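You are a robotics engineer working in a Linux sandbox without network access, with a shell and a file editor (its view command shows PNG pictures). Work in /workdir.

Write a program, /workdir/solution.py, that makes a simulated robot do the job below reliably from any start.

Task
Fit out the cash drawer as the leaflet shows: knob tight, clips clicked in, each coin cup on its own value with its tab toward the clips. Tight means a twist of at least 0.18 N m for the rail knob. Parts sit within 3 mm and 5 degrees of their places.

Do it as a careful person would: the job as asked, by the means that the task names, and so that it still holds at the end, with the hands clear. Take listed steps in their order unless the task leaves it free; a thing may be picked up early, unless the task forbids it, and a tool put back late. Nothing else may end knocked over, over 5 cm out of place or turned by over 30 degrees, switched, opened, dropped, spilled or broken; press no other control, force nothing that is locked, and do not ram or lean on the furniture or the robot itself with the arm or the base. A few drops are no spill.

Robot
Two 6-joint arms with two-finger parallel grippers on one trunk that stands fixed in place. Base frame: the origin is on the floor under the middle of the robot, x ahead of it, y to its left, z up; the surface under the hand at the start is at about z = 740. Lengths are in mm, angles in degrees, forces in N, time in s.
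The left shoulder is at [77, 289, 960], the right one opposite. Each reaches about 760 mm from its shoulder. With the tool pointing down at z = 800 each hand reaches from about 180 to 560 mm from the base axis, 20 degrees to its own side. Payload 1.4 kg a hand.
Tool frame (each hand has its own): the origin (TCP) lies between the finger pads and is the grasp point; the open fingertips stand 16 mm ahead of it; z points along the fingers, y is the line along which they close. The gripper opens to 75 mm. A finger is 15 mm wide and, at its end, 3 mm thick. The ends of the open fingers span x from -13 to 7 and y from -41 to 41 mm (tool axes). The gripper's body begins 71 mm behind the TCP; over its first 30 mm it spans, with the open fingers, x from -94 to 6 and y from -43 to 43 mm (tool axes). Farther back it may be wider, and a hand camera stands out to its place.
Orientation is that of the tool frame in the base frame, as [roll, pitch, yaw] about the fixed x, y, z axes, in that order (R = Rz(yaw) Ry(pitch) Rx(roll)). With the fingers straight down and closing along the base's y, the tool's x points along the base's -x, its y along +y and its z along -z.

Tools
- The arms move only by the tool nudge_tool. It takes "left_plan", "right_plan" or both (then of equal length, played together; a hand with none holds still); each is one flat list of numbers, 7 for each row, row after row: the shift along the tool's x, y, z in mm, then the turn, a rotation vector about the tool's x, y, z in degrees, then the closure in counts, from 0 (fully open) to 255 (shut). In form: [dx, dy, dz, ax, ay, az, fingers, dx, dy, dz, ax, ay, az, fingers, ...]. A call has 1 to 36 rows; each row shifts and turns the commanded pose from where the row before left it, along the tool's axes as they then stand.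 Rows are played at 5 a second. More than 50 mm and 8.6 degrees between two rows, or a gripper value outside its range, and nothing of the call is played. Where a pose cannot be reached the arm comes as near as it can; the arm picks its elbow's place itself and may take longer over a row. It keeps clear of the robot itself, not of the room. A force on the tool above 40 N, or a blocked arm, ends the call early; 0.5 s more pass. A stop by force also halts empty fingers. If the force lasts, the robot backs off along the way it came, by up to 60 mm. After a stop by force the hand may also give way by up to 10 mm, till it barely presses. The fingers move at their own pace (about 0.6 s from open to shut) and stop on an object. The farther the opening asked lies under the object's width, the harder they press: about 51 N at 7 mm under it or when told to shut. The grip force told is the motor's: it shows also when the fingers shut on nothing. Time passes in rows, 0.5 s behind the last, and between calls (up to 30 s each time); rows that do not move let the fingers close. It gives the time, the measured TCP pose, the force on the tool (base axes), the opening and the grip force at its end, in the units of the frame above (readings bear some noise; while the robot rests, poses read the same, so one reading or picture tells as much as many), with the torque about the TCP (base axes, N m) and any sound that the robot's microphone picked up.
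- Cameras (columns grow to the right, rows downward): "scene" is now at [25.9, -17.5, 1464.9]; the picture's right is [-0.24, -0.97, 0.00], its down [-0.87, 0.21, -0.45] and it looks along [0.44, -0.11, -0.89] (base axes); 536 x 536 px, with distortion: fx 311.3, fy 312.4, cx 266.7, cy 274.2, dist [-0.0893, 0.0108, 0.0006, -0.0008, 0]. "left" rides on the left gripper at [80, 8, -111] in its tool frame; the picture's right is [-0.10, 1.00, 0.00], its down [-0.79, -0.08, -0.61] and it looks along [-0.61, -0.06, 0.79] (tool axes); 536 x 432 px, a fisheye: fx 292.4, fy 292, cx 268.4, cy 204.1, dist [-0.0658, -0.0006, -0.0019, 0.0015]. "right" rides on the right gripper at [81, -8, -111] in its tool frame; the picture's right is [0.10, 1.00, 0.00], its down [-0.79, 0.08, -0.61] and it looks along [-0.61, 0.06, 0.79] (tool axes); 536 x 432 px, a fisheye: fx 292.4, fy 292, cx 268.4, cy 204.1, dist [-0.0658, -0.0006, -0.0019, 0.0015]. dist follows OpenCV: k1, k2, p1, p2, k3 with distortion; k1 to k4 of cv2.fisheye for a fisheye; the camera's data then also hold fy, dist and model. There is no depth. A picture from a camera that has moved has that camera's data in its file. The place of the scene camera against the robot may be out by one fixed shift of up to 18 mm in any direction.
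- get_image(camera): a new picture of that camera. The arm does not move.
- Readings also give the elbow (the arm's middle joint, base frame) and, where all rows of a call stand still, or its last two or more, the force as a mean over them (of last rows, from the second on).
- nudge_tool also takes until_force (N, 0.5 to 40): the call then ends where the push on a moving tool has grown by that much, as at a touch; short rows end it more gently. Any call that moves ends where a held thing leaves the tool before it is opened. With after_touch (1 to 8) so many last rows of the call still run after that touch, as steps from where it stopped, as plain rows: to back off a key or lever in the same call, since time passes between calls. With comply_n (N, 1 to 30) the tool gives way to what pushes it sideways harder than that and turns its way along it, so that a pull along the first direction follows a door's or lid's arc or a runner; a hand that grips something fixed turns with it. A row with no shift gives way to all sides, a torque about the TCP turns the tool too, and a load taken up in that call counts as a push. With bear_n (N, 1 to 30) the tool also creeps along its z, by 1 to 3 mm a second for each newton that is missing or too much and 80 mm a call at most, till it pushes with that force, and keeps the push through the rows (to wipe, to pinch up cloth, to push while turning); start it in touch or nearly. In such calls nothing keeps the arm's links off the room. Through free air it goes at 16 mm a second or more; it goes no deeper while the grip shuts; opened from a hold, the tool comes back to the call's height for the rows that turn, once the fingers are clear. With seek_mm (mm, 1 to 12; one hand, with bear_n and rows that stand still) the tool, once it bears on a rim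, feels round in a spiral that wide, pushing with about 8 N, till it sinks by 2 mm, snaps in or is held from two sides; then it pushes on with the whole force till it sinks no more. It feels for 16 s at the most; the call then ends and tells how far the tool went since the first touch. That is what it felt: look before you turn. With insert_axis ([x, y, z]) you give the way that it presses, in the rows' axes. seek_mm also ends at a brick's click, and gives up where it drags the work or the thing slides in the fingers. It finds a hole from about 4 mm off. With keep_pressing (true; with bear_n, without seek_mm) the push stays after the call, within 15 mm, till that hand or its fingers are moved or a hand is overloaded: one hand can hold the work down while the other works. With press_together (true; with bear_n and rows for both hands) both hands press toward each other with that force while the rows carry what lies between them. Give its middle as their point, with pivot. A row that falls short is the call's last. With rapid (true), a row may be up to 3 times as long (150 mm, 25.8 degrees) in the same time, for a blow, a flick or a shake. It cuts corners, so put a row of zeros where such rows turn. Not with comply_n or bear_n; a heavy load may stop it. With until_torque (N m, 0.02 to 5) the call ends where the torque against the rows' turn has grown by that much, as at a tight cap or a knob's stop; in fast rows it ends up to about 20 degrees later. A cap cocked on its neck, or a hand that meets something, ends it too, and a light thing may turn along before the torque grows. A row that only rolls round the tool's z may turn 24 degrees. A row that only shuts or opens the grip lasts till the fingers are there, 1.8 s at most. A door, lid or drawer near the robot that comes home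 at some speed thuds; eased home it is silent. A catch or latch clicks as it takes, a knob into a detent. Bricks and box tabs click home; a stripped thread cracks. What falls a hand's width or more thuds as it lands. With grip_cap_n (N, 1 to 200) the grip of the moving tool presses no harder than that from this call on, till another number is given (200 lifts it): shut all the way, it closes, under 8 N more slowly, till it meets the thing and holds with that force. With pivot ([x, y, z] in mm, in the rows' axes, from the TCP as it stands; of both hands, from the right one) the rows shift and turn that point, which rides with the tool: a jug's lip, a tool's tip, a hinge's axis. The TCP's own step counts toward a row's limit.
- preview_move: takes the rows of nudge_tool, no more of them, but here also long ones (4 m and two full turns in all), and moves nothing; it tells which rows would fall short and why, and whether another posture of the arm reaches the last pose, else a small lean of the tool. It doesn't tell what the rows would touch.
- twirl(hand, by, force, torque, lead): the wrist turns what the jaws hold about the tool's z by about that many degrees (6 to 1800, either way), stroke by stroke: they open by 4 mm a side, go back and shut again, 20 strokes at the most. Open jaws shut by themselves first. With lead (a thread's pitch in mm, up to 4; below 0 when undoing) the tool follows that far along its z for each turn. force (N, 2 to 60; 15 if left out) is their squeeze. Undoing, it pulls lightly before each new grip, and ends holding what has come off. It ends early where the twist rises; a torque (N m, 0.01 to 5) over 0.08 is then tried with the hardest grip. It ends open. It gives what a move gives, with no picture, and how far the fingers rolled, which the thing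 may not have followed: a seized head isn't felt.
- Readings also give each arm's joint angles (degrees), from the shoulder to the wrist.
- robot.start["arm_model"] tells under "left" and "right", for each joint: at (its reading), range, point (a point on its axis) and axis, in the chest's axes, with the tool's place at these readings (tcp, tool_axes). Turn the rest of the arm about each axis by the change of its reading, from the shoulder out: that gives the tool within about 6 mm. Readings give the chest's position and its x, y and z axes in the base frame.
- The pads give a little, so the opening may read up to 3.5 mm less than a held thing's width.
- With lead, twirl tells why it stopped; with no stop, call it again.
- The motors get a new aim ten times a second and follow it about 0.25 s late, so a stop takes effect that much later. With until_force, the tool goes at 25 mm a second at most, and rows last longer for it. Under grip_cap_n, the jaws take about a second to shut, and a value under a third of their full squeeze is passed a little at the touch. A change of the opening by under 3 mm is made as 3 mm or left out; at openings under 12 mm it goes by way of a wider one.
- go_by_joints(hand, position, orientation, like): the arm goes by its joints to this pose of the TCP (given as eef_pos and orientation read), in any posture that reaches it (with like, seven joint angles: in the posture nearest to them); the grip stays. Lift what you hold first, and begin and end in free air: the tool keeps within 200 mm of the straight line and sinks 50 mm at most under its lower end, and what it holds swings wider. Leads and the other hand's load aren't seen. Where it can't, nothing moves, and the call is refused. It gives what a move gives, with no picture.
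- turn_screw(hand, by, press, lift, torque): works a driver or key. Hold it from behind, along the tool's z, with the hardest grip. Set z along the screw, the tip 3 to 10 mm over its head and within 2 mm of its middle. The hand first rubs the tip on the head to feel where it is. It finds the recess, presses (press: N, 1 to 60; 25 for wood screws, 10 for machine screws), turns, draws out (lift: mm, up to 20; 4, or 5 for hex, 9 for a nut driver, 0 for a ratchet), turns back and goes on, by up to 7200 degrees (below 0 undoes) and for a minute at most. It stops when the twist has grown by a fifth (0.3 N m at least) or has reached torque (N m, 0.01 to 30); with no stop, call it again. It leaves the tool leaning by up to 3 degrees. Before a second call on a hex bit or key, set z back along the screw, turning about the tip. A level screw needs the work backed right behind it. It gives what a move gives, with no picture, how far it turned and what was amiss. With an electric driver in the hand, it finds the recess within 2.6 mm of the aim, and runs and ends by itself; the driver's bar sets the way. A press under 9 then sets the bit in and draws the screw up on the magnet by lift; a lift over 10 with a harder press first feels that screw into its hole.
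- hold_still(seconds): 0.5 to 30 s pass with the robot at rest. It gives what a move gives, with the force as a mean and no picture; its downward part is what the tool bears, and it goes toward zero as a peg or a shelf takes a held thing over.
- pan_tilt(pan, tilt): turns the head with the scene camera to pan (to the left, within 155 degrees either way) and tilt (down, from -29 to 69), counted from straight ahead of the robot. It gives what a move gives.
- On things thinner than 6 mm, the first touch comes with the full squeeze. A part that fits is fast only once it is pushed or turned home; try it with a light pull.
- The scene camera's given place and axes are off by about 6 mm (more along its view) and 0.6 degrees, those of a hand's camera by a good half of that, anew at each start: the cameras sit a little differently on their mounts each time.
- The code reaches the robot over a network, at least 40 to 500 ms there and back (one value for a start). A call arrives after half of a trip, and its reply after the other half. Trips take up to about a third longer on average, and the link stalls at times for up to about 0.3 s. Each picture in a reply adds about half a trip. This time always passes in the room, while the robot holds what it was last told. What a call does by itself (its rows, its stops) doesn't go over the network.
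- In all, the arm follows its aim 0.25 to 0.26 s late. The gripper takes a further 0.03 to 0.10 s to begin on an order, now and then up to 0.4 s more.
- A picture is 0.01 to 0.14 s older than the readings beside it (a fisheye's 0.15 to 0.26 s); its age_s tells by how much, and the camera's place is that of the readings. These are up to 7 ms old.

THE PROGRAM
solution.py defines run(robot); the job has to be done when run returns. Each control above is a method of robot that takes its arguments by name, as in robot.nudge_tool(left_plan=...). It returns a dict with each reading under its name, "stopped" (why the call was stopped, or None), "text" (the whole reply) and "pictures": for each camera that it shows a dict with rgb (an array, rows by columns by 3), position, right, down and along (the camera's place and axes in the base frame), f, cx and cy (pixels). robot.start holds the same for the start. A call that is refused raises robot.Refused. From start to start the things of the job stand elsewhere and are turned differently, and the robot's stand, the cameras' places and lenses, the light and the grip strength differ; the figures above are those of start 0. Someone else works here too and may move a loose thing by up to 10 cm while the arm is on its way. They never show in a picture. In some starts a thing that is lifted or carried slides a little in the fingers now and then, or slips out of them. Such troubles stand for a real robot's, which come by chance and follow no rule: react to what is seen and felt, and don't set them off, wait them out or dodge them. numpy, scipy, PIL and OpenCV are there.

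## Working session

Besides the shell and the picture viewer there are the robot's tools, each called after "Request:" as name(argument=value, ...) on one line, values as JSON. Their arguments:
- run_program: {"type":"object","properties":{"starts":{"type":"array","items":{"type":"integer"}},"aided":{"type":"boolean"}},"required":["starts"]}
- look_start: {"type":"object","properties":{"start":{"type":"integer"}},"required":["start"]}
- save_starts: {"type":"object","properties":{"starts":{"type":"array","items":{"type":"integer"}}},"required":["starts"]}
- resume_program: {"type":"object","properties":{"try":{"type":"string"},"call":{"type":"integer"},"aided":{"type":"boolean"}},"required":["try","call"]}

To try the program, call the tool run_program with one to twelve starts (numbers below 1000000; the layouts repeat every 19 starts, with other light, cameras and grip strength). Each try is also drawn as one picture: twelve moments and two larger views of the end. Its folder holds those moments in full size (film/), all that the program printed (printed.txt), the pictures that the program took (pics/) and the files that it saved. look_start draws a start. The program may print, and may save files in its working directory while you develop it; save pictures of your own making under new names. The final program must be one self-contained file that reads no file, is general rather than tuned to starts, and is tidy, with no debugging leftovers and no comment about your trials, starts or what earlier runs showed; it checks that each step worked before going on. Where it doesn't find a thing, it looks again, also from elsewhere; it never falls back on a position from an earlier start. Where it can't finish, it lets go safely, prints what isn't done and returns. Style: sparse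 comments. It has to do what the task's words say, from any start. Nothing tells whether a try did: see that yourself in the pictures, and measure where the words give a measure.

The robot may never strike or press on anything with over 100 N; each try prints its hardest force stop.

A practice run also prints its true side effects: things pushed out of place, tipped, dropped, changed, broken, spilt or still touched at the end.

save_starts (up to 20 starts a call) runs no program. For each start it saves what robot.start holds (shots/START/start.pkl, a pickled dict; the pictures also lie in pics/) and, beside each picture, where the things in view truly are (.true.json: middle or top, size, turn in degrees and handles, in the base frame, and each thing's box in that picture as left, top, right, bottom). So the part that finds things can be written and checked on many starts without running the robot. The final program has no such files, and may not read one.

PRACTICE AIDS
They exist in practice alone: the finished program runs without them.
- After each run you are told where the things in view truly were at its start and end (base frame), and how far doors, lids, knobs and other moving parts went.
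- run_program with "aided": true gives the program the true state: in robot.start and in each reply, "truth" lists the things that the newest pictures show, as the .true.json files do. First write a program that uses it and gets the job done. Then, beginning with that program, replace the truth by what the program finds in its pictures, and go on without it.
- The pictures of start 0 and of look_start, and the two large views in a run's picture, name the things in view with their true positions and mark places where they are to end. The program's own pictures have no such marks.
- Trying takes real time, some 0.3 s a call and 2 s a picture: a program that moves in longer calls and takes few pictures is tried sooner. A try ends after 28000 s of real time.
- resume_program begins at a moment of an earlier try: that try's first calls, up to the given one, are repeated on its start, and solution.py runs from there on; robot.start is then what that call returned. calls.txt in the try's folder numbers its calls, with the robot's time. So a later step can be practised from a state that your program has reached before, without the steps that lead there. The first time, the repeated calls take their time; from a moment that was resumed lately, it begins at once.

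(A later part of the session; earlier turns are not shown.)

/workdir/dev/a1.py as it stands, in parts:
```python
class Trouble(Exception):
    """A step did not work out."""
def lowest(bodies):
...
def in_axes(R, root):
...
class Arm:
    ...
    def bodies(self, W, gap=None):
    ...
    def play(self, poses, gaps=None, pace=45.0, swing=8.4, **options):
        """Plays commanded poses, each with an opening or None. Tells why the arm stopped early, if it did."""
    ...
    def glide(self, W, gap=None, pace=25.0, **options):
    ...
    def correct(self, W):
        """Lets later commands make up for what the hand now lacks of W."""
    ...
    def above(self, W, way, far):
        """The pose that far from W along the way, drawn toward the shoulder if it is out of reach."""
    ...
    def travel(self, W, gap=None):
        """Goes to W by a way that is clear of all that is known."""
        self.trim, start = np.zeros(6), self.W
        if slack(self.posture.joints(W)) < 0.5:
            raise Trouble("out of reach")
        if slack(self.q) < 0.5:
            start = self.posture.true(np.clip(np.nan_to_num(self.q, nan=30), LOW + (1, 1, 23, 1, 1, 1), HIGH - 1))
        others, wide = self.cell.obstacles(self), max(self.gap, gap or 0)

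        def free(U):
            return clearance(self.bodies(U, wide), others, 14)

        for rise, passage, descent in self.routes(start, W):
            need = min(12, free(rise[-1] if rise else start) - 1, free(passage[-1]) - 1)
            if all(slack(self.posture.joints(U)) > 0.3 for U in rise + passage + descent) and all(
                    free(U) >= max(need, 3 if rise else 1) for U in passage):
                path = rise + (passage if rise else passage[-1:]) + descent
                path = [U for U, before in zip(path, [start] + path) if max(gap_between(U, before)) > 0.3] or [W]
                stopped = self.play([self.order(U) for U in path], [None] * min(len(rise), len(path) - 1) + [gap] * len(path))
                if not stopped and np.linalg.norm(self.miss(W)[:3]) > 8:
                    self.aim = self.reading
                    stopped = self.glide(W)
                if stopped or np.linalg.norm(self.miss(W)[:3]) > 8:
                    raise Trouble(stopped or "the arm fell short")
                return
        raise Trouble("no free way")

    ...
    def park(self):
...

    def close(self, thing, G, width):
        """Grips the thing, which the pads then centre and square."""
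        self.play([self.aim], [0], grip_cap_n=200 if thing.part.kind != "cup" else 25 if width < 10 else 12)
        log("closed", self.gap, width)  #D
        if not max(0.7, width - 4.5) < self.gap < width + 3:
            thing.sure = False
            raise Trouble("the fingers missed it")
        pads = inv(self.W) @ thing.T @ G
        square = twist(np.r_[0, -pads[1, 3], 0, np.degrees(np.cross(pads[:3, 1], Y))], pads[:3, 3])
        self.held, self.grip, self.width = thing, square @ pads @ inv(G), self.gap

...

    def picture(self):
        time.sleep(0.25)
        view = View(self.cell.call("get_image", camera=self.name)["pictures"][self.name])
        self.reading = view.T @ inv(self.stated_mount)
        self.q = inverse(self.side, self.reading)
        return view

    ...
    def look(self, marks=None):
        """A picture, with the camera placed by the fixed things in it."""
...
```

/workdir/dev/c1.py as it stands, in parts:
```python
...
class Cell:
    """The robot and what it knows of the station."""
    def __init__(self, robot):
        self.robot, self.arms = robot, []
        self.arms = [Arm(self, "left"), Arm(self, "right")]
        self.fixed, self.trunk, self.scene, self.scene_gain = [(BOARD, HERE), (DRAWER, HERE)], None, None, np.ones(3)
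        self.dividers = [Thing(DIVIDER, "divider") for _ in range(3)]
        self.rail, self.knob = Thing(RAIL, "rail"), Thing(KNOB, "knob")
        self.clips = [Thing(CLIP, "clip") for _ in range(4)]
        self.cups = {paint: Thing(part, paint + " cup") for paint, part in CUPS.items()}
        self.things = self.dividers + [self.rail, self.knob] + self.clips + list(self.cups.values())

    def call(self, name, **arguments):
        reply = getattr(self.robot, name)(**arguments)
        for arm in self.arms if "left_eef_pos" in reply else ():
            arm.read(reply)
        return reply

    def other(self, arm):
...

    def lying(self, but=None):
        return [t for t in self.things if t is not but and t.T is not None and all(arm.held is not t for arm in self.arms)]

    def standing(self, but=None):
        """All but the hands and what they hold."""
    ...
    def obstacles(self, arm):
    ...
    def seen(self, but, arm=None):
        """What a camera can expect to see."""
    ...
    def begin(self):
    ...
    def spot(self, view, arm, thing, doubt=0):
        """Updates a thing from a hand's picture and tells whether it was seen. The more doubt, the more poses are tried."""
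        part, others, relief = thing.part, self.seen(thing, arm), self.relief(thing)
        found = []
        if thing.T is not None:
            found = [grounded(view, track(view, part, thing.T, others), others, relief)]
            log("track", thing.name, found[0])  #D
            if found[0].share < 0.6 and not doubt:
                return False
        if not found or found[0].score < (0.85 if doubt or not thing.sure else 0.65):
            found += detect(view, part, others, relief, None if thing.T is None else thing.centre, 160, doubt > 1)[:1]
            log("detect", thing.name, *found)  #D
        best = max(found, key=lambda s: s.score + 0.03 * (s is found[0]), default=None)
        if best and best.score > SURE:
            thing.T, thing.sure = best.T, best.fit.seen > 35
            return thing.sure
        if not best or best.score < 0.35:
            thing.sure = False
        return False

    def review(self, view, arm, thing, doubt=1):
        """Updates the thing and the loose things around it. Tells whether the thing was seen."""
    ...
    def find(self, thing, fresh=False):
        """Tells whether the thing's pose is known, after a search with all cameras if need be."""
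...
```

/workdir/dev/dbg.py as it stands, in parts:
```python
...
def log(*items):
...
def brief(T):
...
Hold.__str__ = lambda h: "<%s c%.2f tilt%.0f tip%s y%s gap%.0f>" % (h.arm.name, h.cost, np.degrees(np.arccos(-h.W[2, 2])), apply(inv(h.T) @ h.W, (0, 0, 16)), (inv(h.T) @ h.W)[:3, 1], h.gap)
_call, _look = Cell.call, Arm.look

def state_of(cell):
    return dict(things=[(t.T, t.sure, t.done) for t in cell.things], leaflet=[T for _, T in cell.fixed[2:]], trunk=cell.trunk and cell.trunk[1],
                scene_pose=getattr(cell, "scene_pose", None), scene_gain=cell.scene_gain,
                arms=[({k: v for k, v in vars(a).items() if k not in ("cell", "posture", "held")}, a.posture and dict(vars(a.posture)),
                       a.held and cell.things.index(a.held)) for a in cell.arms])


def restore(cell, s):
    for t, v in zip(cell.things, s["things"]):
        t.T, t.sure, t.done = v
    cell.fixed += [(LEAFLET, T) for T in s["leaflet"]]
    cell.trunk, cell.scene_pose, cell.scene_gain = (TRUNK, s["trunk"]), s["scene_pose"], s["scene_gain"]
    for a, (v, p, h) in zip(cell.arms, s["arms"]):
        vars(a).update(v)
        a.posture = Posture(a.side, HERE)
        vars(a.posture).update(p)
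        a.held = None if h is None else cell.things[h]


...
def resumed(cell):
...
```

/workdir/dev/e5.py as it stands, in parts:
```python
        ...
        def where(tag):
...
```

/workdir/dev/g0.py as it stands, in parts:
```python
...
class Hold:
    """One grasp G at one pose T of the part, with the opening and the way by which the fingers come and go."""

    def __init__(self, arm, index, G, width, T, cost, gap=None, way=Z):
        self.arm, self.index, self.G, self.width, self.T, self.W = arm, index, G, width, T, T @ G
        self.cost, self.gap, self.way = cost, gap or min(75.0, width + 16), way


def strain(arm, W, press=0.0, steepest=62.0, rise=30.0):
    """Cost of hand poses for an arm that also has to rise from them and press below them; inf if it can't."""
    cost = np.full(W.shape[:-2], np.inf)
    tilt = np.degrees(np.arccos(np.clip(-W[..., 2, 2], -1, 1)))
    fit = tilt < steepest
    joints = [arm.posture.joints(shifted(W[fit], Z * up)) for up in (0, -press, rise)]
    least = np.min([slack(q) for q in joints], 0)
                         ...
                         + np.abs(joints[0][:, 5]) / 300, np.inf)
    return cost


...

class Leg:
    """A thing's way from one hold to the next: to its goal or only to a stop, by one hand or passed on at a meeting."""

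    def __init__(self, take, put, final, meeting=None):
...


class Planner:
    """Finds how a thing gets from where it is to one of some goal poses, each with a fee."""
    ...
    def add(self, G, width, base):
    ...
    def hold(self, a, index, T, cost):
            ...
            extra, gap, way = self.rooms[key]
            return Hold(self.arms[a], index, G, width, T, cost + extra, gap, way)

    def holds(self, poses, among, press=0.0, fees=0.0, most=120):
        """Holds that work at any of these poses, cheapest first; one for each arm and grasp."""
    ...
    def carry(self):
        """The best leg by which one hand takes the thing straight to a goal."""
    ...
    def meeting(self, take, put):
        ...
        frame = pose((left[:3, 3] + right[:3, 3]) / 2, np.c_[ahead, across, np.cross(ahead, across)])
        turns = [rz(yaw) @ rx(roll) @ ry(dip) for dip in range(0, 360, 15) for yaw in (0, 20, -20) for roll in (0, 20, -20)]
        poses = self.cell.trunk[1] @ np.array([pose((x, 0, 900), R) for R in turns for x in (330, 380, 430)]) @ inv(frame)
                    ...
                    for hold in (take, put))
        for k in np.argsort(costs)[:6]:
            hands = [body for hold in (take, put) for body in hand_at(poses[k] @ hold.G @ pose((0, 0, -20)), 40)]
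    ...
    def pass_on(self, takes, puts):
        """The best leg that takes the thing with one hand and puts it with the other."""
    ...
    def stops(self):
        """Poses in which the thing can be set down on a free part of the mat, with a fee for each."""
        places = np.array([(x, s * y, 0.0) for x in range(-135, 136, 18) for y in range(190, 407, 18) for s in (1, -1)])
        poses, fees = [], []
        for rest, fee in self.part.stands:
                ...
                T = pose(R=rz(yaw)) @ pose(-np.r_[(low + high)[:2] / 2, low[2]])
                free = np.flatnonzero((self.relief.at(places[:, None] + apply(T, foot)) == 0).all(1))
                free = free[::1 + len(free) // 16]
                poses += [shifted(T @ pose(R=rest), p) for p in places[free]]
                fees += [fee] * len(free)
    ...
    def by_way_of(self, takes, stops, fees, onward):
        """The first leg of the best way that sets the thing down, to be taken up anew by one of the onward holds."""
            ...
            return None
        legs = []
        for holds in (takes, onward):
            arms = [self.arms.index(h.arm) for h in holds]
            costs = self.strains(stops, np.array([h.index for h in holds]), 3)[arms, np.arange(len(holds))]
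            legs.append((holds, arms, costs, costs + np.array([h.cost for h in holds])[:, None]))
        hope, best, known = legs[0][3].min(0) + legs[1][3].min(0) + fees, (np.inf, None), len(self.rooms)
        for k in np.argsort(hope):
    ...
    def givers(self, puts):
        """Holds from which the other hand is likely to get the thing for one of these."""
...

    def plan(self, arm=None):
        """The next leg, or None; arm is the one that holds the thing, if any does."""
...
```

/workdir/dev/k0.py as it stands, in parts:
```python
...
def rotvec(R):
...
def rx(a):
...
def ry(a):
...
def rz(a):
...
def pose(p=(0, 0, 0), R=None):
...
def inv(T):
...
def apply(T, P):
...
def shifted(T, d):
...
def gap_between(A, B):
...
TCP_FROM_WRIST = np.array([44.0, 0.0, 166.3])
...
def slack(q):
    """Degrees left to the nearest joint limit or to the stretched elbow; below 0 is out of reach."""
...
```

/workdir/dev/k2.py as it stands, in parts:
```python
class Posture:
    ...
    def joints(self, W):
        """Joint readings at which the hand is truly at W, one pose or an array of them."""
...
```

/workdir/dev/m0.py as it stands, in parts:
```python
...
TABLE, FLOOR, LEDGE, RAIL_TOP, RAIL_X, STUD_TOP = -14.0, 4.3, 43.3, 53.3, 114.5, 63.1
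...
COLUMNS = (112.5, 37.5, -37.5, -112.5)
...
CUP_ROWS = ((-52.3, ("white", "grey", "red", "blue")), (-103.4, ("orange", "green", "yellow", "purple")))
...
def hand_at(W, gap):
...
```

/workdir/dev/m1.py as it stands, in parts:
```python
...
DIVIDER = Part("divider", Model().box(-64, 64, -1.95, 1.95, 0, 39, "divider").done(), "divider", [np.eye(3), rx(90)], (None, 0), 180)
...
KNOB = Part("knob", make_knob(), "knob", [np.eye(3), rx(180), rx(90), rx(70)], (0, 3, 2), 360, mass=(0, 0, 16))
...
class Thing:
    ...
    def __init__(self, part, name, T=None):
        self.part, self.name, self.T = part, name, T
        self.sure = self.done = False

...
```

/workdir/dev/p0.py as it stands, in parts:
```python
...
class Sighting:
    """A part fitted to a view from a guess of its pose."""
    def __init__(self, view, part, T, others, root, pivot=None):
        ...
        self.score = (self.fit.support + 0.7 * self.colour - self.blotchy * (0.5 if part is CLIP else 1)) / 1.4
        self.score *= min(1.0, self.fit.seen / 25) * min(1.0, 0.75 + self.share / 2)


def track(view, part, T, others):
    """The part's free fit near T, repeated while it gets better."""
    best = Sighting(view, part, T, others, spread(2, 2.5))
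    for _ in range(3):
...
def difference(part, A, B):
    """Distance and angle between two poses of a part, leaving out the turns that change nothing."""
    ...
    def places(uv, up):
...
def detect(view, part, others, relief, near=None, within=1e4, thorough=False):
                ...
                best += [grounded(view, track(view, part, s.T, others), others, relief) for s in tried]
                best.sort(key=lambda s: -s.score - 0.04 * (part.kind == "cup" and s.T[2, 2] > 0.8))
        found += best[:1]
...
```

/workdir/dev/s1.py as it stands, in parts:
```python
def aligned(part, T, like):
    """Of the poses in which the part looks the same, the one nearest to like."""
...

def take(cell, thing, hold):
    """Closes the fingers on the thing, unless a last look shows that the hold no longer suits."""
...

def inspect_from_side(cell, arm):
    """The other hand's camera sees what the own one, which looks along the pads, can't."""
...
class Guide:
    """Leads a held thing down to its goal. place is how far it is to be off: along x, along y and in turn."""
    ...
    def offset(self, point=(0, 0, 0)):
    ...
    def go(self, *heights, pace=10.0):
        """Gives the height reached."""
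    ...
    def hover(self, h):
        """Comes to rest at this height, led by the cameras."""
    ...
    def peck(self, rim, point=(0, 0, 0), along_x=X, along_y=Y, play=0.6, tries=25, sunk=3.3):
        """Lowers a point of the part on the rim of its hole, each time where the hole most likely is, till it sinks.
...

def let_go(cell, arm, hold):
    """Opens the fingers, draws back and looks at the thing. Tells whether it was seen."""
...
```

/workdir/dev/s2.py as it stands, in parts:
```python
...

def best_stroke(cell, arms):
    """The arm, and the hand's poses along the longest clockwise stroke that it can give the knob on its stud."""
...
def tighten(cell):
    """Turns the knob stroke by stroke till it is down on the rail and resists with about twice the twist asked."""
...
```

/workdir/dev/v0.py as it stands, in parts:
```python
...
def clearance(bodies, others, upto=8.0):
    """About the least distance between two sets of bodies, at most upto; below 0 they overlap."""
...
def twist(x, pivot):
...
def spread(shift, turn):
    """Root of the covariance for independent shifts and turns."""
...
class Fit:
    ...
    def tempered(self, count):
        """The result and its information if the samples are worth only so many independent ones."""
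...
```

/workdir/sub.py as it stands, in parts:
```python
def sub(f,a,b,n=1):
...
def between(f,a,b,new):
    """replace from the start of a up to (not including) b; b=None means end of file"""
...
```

```bash
cd /workdir; python - <<'EOF'
from sub import *
# planner
sub('g0.py','''    def __init__(self, arm, index, G, width, T, cost, gap=None, way=Z):
        self.arm, self.index, self.G, self.width, self.T, self.W = arm, index, G, width, T, T @ G
        self.cost, self.gap, self.way = cost, gap or min(75.0, width + 16), way
''','''    def __init__(self, arm, index, G, width, T, cost, gap=None, way=Z, rough=False):
        self.arm, self.index, self.G, self.width, self.T, self.W = arm, index, G, width, T, T @ G
        self.cost, self.gap, self.way, self.rough = cost, gap or min(75.0, width + 16), way, rough
''')
sub('g0.py','T, cost + extra, gap, way)','T, cost + extra, gap, way, index >= len(self.exact))')
sub('g0.py','''class Leg:''','''PLACES = np.array([(x, s * y, 0.0) for x in range(-135, 136, 18) for y in range(190, 407, 18) for s in (1, -1)])
MEETINGS = np.array([pose((x, y, z), rz(yaw) @ rx(roll) @ ry(dip)) for dip in range(30, 151, 15) for yaw in range(-40, 41, 20)
                     for roll in range(-40, 41, 20) for x in (320, 390) for y in (0, 70, -70) for z in (900, 960)])


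class Leg:''')
sub('g0.py','''        places = np.array([(x, s * y, 0.0) for x in range(-135, 136, 18) for y in range(190, 407, 18) for s in (1, -1)])
        poses, fees''','''        poses, fees''')
sub('g0.py','places[:, None]','PLACES[:, None]'); sub('g0.py','in places[free]','in PLACES[free]')
between('g0.py','''        turns = [rz(yaw) @ rx(roll) @ ry(dip) for dip in range(0, 360''','''        for k in np.argsort(costs)[:6]''','''        poses = self.cell.trunk[1] @ MEETINGS @ inv(frame)
        wrists = [(poses @ G @ np.r_[-TCP_FROM_WRIST, 1])[:, 1] for G in (left, right)]
        costs = np.where(wrists[0] - wrists[1] > 150, np.abs(MEETINGS[:, 1, 3]) / 300, np.inf)
        for hold in (take, put):
            for back in (0, 50):
                left = np.isfinite(costs)
                costs[left] += strain(hold.arm, poses[left] @ hold.G @ pose((0, 0, -back)), 0, 100, 0) / 2
''')
sub('g0.py','''                left = np.isfinite(costs)
                costs[left] += strain(hold.arm, poses[left] @''','''                fit = np.isfinite(costs)
                costs[fit] += strain(hold.arm, poses[fit] @''')
sub('g0.py','''    joints = [arm.posture.joints(shifted(W[fit], Z * up)) for up in (0, -press, rise)]''','''    joints = [arm.posture.joints(shifted(W[fit], Z * up)) for up in dict.fromkeys((0, -press, rise))]''')
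sub('g0.py','''            legs.append((holds, arms, costs, costs + np.array([h.cost for h in holds])[:, None]))
''','''            costs += 4 * np.outer([h.rough for h in holds], tipped)
            legs.append((holds, arms, costs, costs + np.array([h.cost for h in holds])[:, None]))
''')
sub('g0.py','''        legs = []
''','''        legs, tipped = [], np.array(stops)[:, 2, :3] @ self.thing.T[2, :3] < 0.8
''')
between('g0.py','''    def plan(self''',None,'''    def plan(self, arm=None, afresh=False):
        """The next leg, or None. arm is the one that holds the thing, if any; afresh asks for a stop and a new grasp."""
        if arm:
            among = self.add([inv(arm.grip)], [arm.width], [0.0])
            takes = [Hold(arm, among[0], self.G[-1], arm.width, self.thing.T, 0.0)]
            puts = self.holds(self.goals, among, self.press, self.fees) if not afresh else []
            leg = next((Leg(takes[0], put, True) for put in puts if put.arm is arm), None)
        else:
            leg = self.carry()
        if leg:
            return leg
        takes = takes if arm else self.holds([self.thing.T], self.exact)
        puts = self.holds(self.goals, self.firm, self.press, self.fees, 60)
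        if self.part.kind != "cup" and not afresh and (leg := self.pass_on(takes, puts)):
            return leg
        firsts = sorted(takes + ([] if arm else self.holds([self.thing.T], self.rough, most=60)), key=lambda h: h.cost)[:60]
        stops, fees = self.stops()
        return (self.by_way_of(firsts, stops, fees, puts + self.givers(puts)) or not afresh and self.pass_on(takes, puts)
                or self.by_way_of(firsts, stops, fees, self.holds(stops[:40:4], self.exact, most=200)))
''')
# perception
sub('p0.py','''        self.score *= min(1.0, self.fit.seen / 25) * min(1.0, 0.75 + self.share / 2)
''','''        self.score *= min(1.0, self.fit.seen / 25) * min(1.0, 0.75 + self.share / 2)

    @property
    def rank(self):
        return self.score + 0.07 * (self.part.kind == "cup" and self.T[2, 2] > 0.8)
''')
sub('p0.py','best.sort(key=lambda s: -s.score - 0.04 * (part.kind == "cup" and s.T[2, 2] > 0.8))','best.sort(key=lambda s: -s.rank)')
sub('c1.py','''        if not found or found[0].score < (0.85 if doubt or not thing.sure else 0.65):''','''        if not (found and thing.sure) or found[0].score < (0.8 if doubt else 0.65):''')
sub('c1.py','s.score + 0.03 * (s is found[0])','s.rank + 0.03 * (s is found[0] and thing.sure)')
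sub('c1.py','''        reply = getattr(self.robot, name)(**arguments)
''','''        reply = getattr(self.robot, name)(**arguments)
        self.clicks += any("heard" in line and ("snap" in line or "click" in line) for line in reply["text"].splitlines())
''')
sub('c1.py','self.robot, self.arms = robot, []','self.robot, self.arms, self.clicks = robot, [], 0')
sub('c1.py','''    def lying(self, but=None):
        return [t for t in self.things if t is not but and t.T is not None and all(arm.held is not t for arm in self.arms)]
''','''    def holder(self, thing):
        return next((arm for arm in self.arms if arm.held is thing), None)

    def lying(self, but=None):
        return [t for t in self.things if t is not but and t.T is not None and not self.holder(t)]
''')
between('a1.py','''    def close(self''','''    def picture''','''    def close(self, thing, hold):
        """Grips the thing, which the pads then centre and square."""
        self.play([self.aim], [0], grip_cap_n=200 if thing.part.kind != "cup" else 30)
        log("closed", self.gap, hold.width)  #D
        if not max(0.5, hold.width - (14 if hold.rough else 4.5)) < self.gap < hold.width + 3:
            self.play([self.aim], [max(hold.gap, self.gap + 6)])
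            raise Trouble("the fingers missed it")
        pads = inv(self.W) @ thing.T @ hold.G
        turn = np.degrees(np.cross(pads[:3, 1], Y)) * (not hold.rough)
        square = twist(np.r_[0, -apply(pads, 12 * Z)[1], 0, turn], apply(pads, 12 * Z))
        self.held, self.grip, self.width = thing, square @ pads @ inv(hold.G), self.gap

    def check_hold(self):
        if self.held and self.gap < max(0.45, 0.4 * self.width - 1):
            self.held.T, self.held.sure, self.held = self.W @ self.grip, False, None
            raise Trouble("it slipped out")

    def withdraw(self, way, far=42):
        W, self.trim = self.W, np.zeros(6)
        self.play([self.order(self.above(W, way, far * share)) for share in (0.5, 1)], None, 15)

''')
sub('a1.py','''                if not stopped and np.linalg.norm(self.miss(W)[:3]) > 8:
''','''                self.check_hold()
                if not stopped and np.linalg.norm(self.miss(W)[:3]) > 8:
''')
between('s1.py','''def take(cell''','''def inspect_from_side''','''def reach(arm, W, way, backs):
    """Goes in to W by steps, each of which makes up for what the last one lacked."""
    for back in backs:
        U = shifted(W, way * back)
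        stopped, miss = arm.glide(U), arm.miss(U)
        log("approach", back, miss)  #D
        if stopped or miss[:3] @ way < -4.5:
            raise Trouble("the fingers met something")
        arm.correct(U)
    if np.abs(miss[:3] @ W[:3, :3] * (1, 0.6, 1)).max() > 1.5:
        arm.glide(U)


def take(cell, thing, hold):
    """Closes the fingers on the thing, unless a last look shows that the hold no longer suits."""
    arm = hold.arm
    cell.other(arm).park()
    arm.travel(arm.above(hold.W, hold.way, 42), hold.gap)
    seen, thing.sure = cell.review(arm.look(), arm, thing), False
    if not seen:
        raise Trouble("it is not in sight")
    thing.T = aligned(thing.part, thing.T, hold.T)
    W = thing.T @ hold.G
    if hold.rough:
        W = shifted(hold.W, apply(W, 12 * Z) - apply(hold.W, 12 * Z))
    far, turn = gap_between(W, hold.W)[0], gap_between(thing.T, hold.T)[1]
    log("take", far, turn, clearance(hand_at(W, hold.gap), cell.standing(thing), 2))  #D
    if far > 8 or turn > 8 or slack(arm.posture.joints(W)) < 1 or clearance(hand_at(W, hold.gap), cell.standing(thing), 2) < -0.5:
        thing.sure = True
        return False
    try:
        reach(arm, W, hold.way, (13, 0))
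        arm.close(thing, hold)
    except Trouble:
        arm.withdraw(hold.way)
        raise
    thing.sure = True
    return True


def hand_over(cell, leg):
    """One hand holds the thing up, and the other, led by its camera, takes it."""
    giver, taker, hold = leg.take.arm, leg.put.arm, leg.put
    thing = giver.held
    taker.park()
    giver.travel(leg.meeting @ leg.take.G)
    T = giver.W @ giver.grip
    taker.travel(leg.meeting @ hold.G @ pose((0, 0, -50)), min(75, hold.width + 18))
    try:
        for back, size in ((22, 2.2), (0, 1)):
            view = taker.look()
            giver.check_hold()
            others = cell.seen(thing, taker)
            found = Sighting(view, thing.part, T, others, spread(2 * size, 2.2 * size))
            found = track(view, thing.part, found.T, others)
            log("passed", found, "change", (inv(T) @ found.T)[:3, 3], rotvec((inv(T) @ found.T)[:3, :3]))  #D
            if found.score < 0.5:
                raise Trouble("the other hand can't make it out")
            thing.T = T = aligned(thing.part, found.T, T)
            giver.grip, W = inv(giver.W) @ T, T @ hold.G
            if clearance(hand_at(W, taker.gap), hand_at(giver.W, giver.gap), 3) < 2:
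                raise Trouble("it has turned in the fingers")
            reach(taker, W, -W[:3, 2], (back,) if back else (11, 0))
        taker.close(thing, hold)
    except Trouble:
        taker.withdraw(-taker.W[:3, 2], 50)
        raise
    giver.held = None
    giver.play([giver.aim], [min(75, giver.width + 14)])
    giver.withdraw(-giver.W[:3, 2], 50)
    giver.park()


def inspect(cell, arm, view):
    """Makes sure that the thing is still held, and finds out if it has slid in the fingers."""
    thing, W = arm.held, arm.W
    arm.check_hold()
    others, T, pads = cell.seen(thing, arm), W @ arm.grip, apply(W, (0, 0, 8))
    root = in_axes(W[:3, :3], spread((0.5, 0.4, 0.5), (0.9, 0.5, 0.4)))
    tight = Sighting(view, thing.part, T, others, root, pads)
    score, best = max(0.4, tight.score + 0.06), twist(root @ tight.fit.tempered(15)[0], pads) @ T if tight.score > 0.4 else T
    log("held", tight, "change", (inv(T) @ best)[:3, 3], rotvec((inv(T) @ best)[:3, :3]))  #D
    trials = [(0, 1.5)] + [(turn, 5) for turn in (0, 15, -15, 30, -30, 50, -50)]
    for k, (turn, askew) in enumerate(trials if thing.part is not DIVIDER else ()):
        if k and score > 0.62:
            break
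        root = in_axes(W[:3, :3], spread((3, 0.6, 3), (askew, 5, askew)))
        wide = Sighting(view, thing.part, twist(np.r_[0, 0, 0, W[:3, 1] * turn], pads) @ T, others, root, pads)
        if wide.score > score + 0.03 * bool(k):
            score, best = wide.score, wide.T
            log("SLID", wide, "change", (inv(T) @ best)[:3, 3], rotvec((inv(T) @ best)[:3, :3]))  #D
    thing.T = aligned(thing.part, best, T)
    arm.grip = inv(W) @ thing.T


''')
between('s1.py','''def let_go''',None,'''def set_down(guide):
    guide.hover(14)
    guide.go(4, -2.5)


def let_go(arm, gap, way):
    thing = arm.held
    thing.T, arm.held = arm.W @ arm.grip, None
    arm.play([arm.aim], [gap])
    arm.withdraw(way)


def put_away(cell, arm):
    """Lowers what the hand holds, as it hangs, onto the nearest free place or else onto what is below, and lets go."""
    thing, W, others = arm.held, arm.W, cell.obstacles(arm)
    low, centre = lowest(arm.bodies(W)), apply(W @ arm.grip, thing.part.model.middle) * (1, 1, 0)
    free = (U for place in sorted(PLACES, key=lambda p: np.linalg.norm(p - centre)) for U in [shifted(W, place - centre - Z * low)]
            if slack(arm.posture.joints(U)) > 2 and clearance(arm.bodies(shifted(U, Z * 6)), others, 5) >= 5)
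    try:
        U = next(free, None)
        if U is None:
            U = next(U for down in range(0, 400, 3) for U in [shifted(W, -Z * down)] if clearance(arm.bodies(U), others, 2) < 2)
        arm.travel(arm.above(U, Z, 15))
        arm.glide(U, None, 8)
    finally:
        if arm.held:
            let_go(arm, min(75, arm.gap + 14), Z)
        thing.sure = False
''')
sub('s2.py','''def best_stroke''','''def seat_clip(guide):
    """Puts the peg in its socket and presses till it clicks."""
    guide.hover(12)
    clicks = guide.cell.clicks
    guide.peck(8.3)
    for h in (-7, -13, -18, -23):
        guide.go(h, pace=5)
        if guide.cell.clicks > clicks:
            break
    guide.arm.held.fast = guide.cell.clicks > clicks
    guide.go(0)


def seat_cup(guide):
    """Keeps off the walls on the way down, and comes to the middle of the cell just above the ribs."""
    x, y = guide.goal[:2, 3]
    off = np.array([-2.0 if x > -78 else 1.0, -np.sign(y) * 1.5 * (abs(y) > 75), 0])
    guide.place = off
    guide.hover(46)
    for h, share in ((36, 1), (25, 0.5), (11, 0), (3, 0)):
        reached = guide.go(h)
        if reached > h + 3:
            guide.peck(reached + 1, play=1.2, sunk=4)
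        guide.place[:2] += 0.7 * np.clip(share * off[:2] - guide.offset()[:2], -3, 3) + 0.3 * (share - 1) * off[:2] / 2
    if guide.go(-3) > 2:
        guide.peck(7, play=1.5, sunk=4)
        guide.go(-3)


def best_stroke''')
sub('s2.py',' + 0.3 * (share - 1) * off[:2] / 2','')
sub('s2.py','guide.place = off\n','guide.place += off\n')
sub('m1.py','self.sure = self.done = False','self.sure = self.done = self.fast = False')
EOF
cat > dev/s3.py <<'EOF'


def sits(cell, view, arm, thing, goal):
    """Tells whether the picture shows the thing at its goal; if not, it is looked for anew."""
    part, others = thing.part, cell.seen(thing, arm)
    there = Sighting(view, part, goal, others, spread((1.2, 1.2, 0.8), (0.7, 0.7, 1.5)))
    free = track(view, part, there.T, others)
    best = free if free.score > there.score + 0.08 else there
    far, turn = difference(part, best.T, goal)
    log("sits", thing.name, there, free, far, turn)  #D
    thing.T, thing.sure = best.T, best.score > 0.5
    if thing.sure and far < (5 if part is KNOB else 2.7) and turn < 4.5:
        thing.T = goal
        return True
    return False


def fit(cell, thing, goals, seat, fees=0.0, tries=8):
    """Brings the thing to one of the goals, and tells whether it is seen to sit there."""
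    shunned, fumbles = [], 0
    for _ in range(tries):
        arm = cell.holder(thing)
        try:
            if not arm and not cell.find(thing):
                return False
            leg = Planner(cell, thing, goals, fees, shunned).plan(arm, bool(arm) and fumbles > 1)
            log("PLAN", thing.name, leg)  #D
            if not leg:
                thing.sure = False
                if arm:
                    put_away(cell, arm)
                continue
            if not arm:
                fumbles = 0
                if not take(cell, thing, leg.take):
                    continue
            if leg.meeting is not None:
                hand_over(cell, leg)
            arm = leg.put.arm
            (seat if leg.final else set_down)(Guide(cell, arm, leg.put.T))
            let_go(arm, leg.put.gap, leg.put.way)
            view = arm.look()
            if leg.final and sits(cell, view, arm, thing, leg.put.T @ pose(Z * 6.7 * (thing.part is KNOB))):
                thing.done = True
                return True
            thing.sure = cell.spot(view, arm, thing, 1)
        except Trouble as trouble:
            log("TROUBLE", thing.name, trouble)  #D
            fumbles += 1
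            if not arm and leg:
                shunned.append(leg.take.W)
    if arm := cell.holder(thing):
        put_away(cell, arm)
    return False


def fit_dividers(cell):
    for divider in sorted(cell.dividers, key=lambda t: t.centre[1] if t.sure else 1e4):
        taken = [round(t.T[1, 3]) for t in cell.dividers if t.done]
        slots = [y for y in (-75, 0, 75) if y not in taken]
        if not divider.done:
            fit(cell, divider, [pose((39.6, slots[0], FLOOR), rz(a)) for a in (0, 180)], seat_divider)
    return all(t.done for t in cell.dividers)


def fit_rail(cell):
    return cell.rail.done or fit(cell, cell.rail, [pose((RAIL_X, 0, LEDGE), rz(a)) for a in (-90, 90)], seat_rail)


def fit_knob(cell):
    knob = cell.knob
    for _ in range(4):
        if not knob.fast and (knob.done or fit(cell, knob, [pose((RAIL_X, 0, RAIL_TOP), rz(a)) for a in range(0, 360, 15)], seat_knob)):
            try:
                tighten(cell)
                knob.fast = True
            except Trouble as trouble:
                log("TROUBLE", trouble)  #D
                knob.done = knob.sure
    return knob.fast


def fit_clips(cell):
    """Clips behind the rail go first, while the way over it is free; those from the holder leave the far sockets to the rest."""
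    def order(clip):
        return (3, 0) if clip.T is None else (1 if clip.at_home else 0 if clip.centre[0] > 150 else 2, clip.centre[1])

    for clip in sorted(cell.clips, key=order) * 2:
        if not clip.done:
            sockets = [y for y in COLUMNS if all(abs(t.T[1, 3] - y) > 9 for t in cell.clips if t.done)]
            strays = sum(not t.done and order(t)[0] > 1 for t in cell.clips)
            sockets = np.array(sockets[:len(sockets) - strays * (order(clip)[0] == 1)])
            fit(cell, clip, [pose((RAIL_X, y, RAIL_TOP)) for y in sockets], seat_clip, (sockets - sockets.min()) / 50)
    return all(t.done and t.fast for t in cell.clips)


def fit_cups(cell):
    for x, paints in CUP_ROWS:
        for paint, y in list(zip(paints, COLUMNS))[::-1]:
            if not cell.cups[paint].done:
                fit(cell, cell.cups[paint], [pose((x, y, FLOOR))], seat_cup)
    return all(cup.done for cup in cell.cups.values())
EOF
cat > dev/e9.py <<'EOF'


def run(robot):
    cell = Cell(robot)
    if not resumed(cell):
        cell.begin()
    for step in (fit_dividers, fit_rail, fit_knob, fit_clips, fit_cups):
        ok = step(cell)
        log("=====", step.__name__, ok)
    for arm in cell.arms:
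        arm.park()
    print([t.name for t in cell.things if not t.done])
EOF
python - <<'EOF'
from sub import *
sub('dbg.py','_call, _look =','''Leg.__str__ = lambda l: "%s -> %s %s%s%s" % (l.take, l.put, "ROUGH " * bool(l.take.rough), "PASS " * (l.meeting is not None), "goal" if l.final else "STOP") + brief(l.put.T)
_call, _look =''')
sub('dbg.py','(t.T, t.sure, t.done) for t in cell.things','(t.T, t.sure, t.done, t.fast) for t in cell.things')
sub('dbg.py','t.T, t.sure, t.done = v','t.T, t.sure, t.done, t.fast = (*v, False)[:4]')
sub('s3.py','''        arm = cell.holder(thing)
        try:''','''        arm, leg = cell.holder(thing), None
        try:''')
EOF
sed -i 's/for a, (v, p, h)/for a, (v, p, h)/' dev/dbg.py; ./mk.sh e9.py; (python tp3.py 2 7 > /tmp/a.txt 2>&1 &  python tp3.py 5 10 14 > /tmp/b.txt 2>&1; wait); sleep 1; cat /tmp/a.txt /tmp/b.txt | grep -v " cup " | cut -c1-170
```

```text
== layout 2 [471.   4.]
   rail [  0. 400.  13.] 0.9s l c4.4 t45 at[-31.  -0.   6.] g45 -> l c2.2 t45 at[-31.  -0.   6.] g45 y0
   clip [158. 176.   5.] 6.9s l c3.2 t38 at[3. 2. 5.] g41 -> l c1.3 t53 at[3. 2. 5.] g41 STOP [-27. 348.] up[ 0. -1. -0.]
   clip [-63. 334.  10.] 3.2s l c1.4 t15 at[-77.   6. -39.] g26 -> r c0.9 t30 at[3. 0. 4.] g33 PASS y-112
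== layout 7 [475. -34.]
   rail [ -0. 400.  13.] 3.9s l c0.6 t38 at[ 2. -0.  2.] g44 -> r c6.1 t38 at[46. -0.  6.] g45 PASS y0
   clip [100. 344.  32.] 4.4s NONE !!!!!!
== layout 5 [463.  14.]
   rail [  0. 400.  13.] 0.9s l c3.8 t45 at[-16.  -0.   6.] g45 -> l c1.9 t45 at[-16.  -0.   6.] g45 y0
   clip [182.  99.  -0.] 6.2s l c5.8 t28 at[ 2. -2.  7.] g47 ROUGH -> l c1.6 t51 at[ 2. -2.  7.] g47 STOP [-16. 408.] up[ 0. -1. -0.]
   clip [ -9. 370.  10.] 2.8s l c1.2 t1 at[-78.   6. -40.] g26 -> r c0.9 t30 at[3. 0. 4.] g33 PASS y-112
== layout 10 [428.  72.]
   clip [139. 179.   5.] 1.4s l c4.0 t44 at[-79.  -0. -40.] g19 -> r c0.8 t22 at[2. 0. 3.] g33 PASS y-112
   clip [-60. 186.  10.] 3.8s l c1.0 t1 at[-78.   6. -40.] g26 -> r c2.9 t38 at[4. 0. 4.] g26 PASS y-38
   clip [ 54. 235.  10.] 2.2s l c1.2 t9 at[-79.   6. -41.] g26 -> r c4.9 t53 at[5. 0. 5.] g26 PASS y38
== layout 14 [427.  20.]
   clip [176. 211.   4.] 3.4s l c3.3 t22 at[3. 0. 5.] g46 ROUGH -> l c1.1 t49 at[3. 0. 5.] g46 STOP [ 15. 282.] up[ 0. -1. -0.]
   clip [  9. 244.  10.] 1.8s l c1.3 t8 at[-79.   6. -41.] g26 -> r c0.5 t15 at[2. 0. 3.] g33 PASS y-112
```

```bash
cd /workdir && ls dev && wc -l dev/*.py solution.py && cat mk.sh && cat dev/e9.py && cat dev/dbg.py && ls runs | tail -5; cat resume.txt
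```

```text
a0.py
a1.py
base0.py
c1.py
dbg.py
e1.py
e2.py
e3.py
e4.py
e5.py
e6.py
e7.py
e8.py
e9.py
g0.py
g0_old.txt
glyph.py
k0.py
k1.py
k2.py
m0.py
m1.py
p0.py
s1.py
s2.py
s3.py
v0.py
    54 dev/a0.py
   211 dev/a1.py
    26 dev/base0.py
   244 dev/c1.py
    82 dev/dbg.py
    14 dev/e1.py
    26 dev/e2.py
    31 dev/e3.py
    35 dev/e4.py
    55 dev/e5.py
    23 dev/e6.py
    21 dev/e7.py
     8 dev/e8.py
    12 dev/e9.py
   318 dev/g0.py
    26 dev/glyph.py
   122 dev/k0.py
    66 dev/k1.py
    71 dev/k2.py
   131 dev/m0.py
    48 dev/m1.py
   355 dev/p0.py
   207 dev/s1.py
   123 dev/s2.py
   102 dev/s3.py
   342 dev/v0.py
  2460 solution.py
  5213 total
#!/bin/bash
cd /workdir/dev; cat k0.py k1.py v0.py k2.py glyph.py m0.py m1.py p0.py g0.py a1.py c1.py $(ls s?.py 2>/dev/null) dbg.py "$@" > ../solution.py; cd ..; python -m py_compile solution.py


def run(robot):
    cell = Cell(robot)
    if not resumed(cell):
        cell.begin()
    for step in (fit_dividers, fit_rail, fit_knob, fit_clips, fit_cups):
        ok = step(cell)
        log("=====", step.__name__, ok)
    for arm in cell.arms:
        arm.park()
    print([t.name for t in cell.things if not t.done])


import os, pickle
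np.set_printoptions(precision=1, suppress=True, linewidth=200)
CLOCK = {"t": 0.0, "n": 0}


def log(*items):
    print("%.0f #%d" % (CLOCK["t"], CLOCK["n"]), *items, file=open("log.txt", "a"))


def brief(T):
    return "%s r%s" % (T[:3, 3], rotvec(T[:3, :3]))


Sighting.__str__ = lambda s: "<%.2f sup%.2f n%d col%.2f bl%.2f sh%.2f %s>" % (s.score, s.fit.support, s.fit.seen, s.colour, s.blotchy, s.share, brief(s.T))
Hold.__str__ = lambda h: "<%s c%.2f tilt%.0f tip%s y%s gap%.0f>" % (h.arm.name, h.cost, np.degrees(np.arccos(-h.W[2, 2])), apply(inv(h.T) @ h.W, (0, 0, 16)), (inv(h.T) @ h.W)[:3, 1], h.gap)
Leg.__str__ = lambda l: "%s -> %s %s%s%s" % (l.take, l.put, "ROUGH " * bool(l.take.rough), "PASS " * (l.meeting is not None), "goal" if l.final else "STOP") + brief(l.put.T)
_call, _look = Cell.call, Arm.look


def state_of(cell):
    return dict(things=[(t.T, t.sure, t.done, t.fast) for t in cell.things], leaflet=[T for _, T in cell.fixed[2:]], trunk=cell.trunk and cell.trunk[1],
                scene_pose=getattr(cell, "scene_pose", None), scene_gain=cell.scene_gain,
                arms=[({k: v for k, v in vars(a).items() if k not in ("cell", "posture", "held")}, a.posture and dict(vars(a.posture)),
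                       a.held and cell.things.index(a.held)) for a in cell.arms])


def restore(cell, s):
    for t, v in zip(cell.things, s["things"]):
        t.T, t.sure, t.done, t.fast = (*v, False)[:4]
    cell.fixed += [(LEAFLET, T) for T in s["leaflet"]]
    cell.trunk, cell.scene_pose, cell.scene_gain = (TRUNK, s["trunk"]), s["scene_pose"], s["scene_gain"]
    for a, (v, p, h) in zip(cell.arms, s["arms"]):
        vars(a).update(v)
        a.posture = Posture(a.side, HERE)
        vars(a.posture).update(p)
        a.held = None if h is None else cell.things[h]


def call(cell, name, **arguments):
    os.makedirs("state", exist_ok=True)
    pickle.dump(state_of(cell), open("state/%d.pkl" % CLOCK["n"], "wb"))
    reply = _call(cell, name, **arguments)
    CLOCK["t"], CLOCK["n"] = reply.get("time_s", CLOCK["t"]), CLOCK["n"] + 1
    cell.reply = reply
    for line in reply["text"].split("\n"):
        if "sound" in line or "heard" in line:
            log("SOUND", line)
    return reply


Cell.call = call


def resumed(cell):
    if cell.robot.start["time_s"] == 0:
        return False
    folder, n = open("/workdir/resume.txt").read().split()
    restore(cell, pickle.load(open("/workdir/runs/%s/state/%s.pkl" % (folder, n), "rb")))
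    CLOCK["n"] = int(n)
    for a in cell.arms:
        a.read(cell.robot.start)
    return True


_init = Cell.__init__


def init(cell, robot):
    if robot.start["time_s"] > 0:
        robot.start["pictures"] = pickle.load(open("/workdir/shots/0/start.pkl", "rb"))["pictures"]
    _init(cell, robot)


Cell.__init__ = init


def truth(cell, word):
    o = inv(cell.trunk[1])[:3, 3]
    o = np.array([round((o[0] - 25 + 4) / 50) * 50 + 25, round((o[1] - 10) / 50) * 50 + 10, 754])
    return [(np.array(t["centre"]) - o, {k: v for k, v in t.items() if k not in ("centre", "name", "box", "size")}) for t in cell.reply.get("truth", []) if word in t["name"]]
024_start16
024_start17
024_start18
024_start4
024_start9
020_start3 272
```

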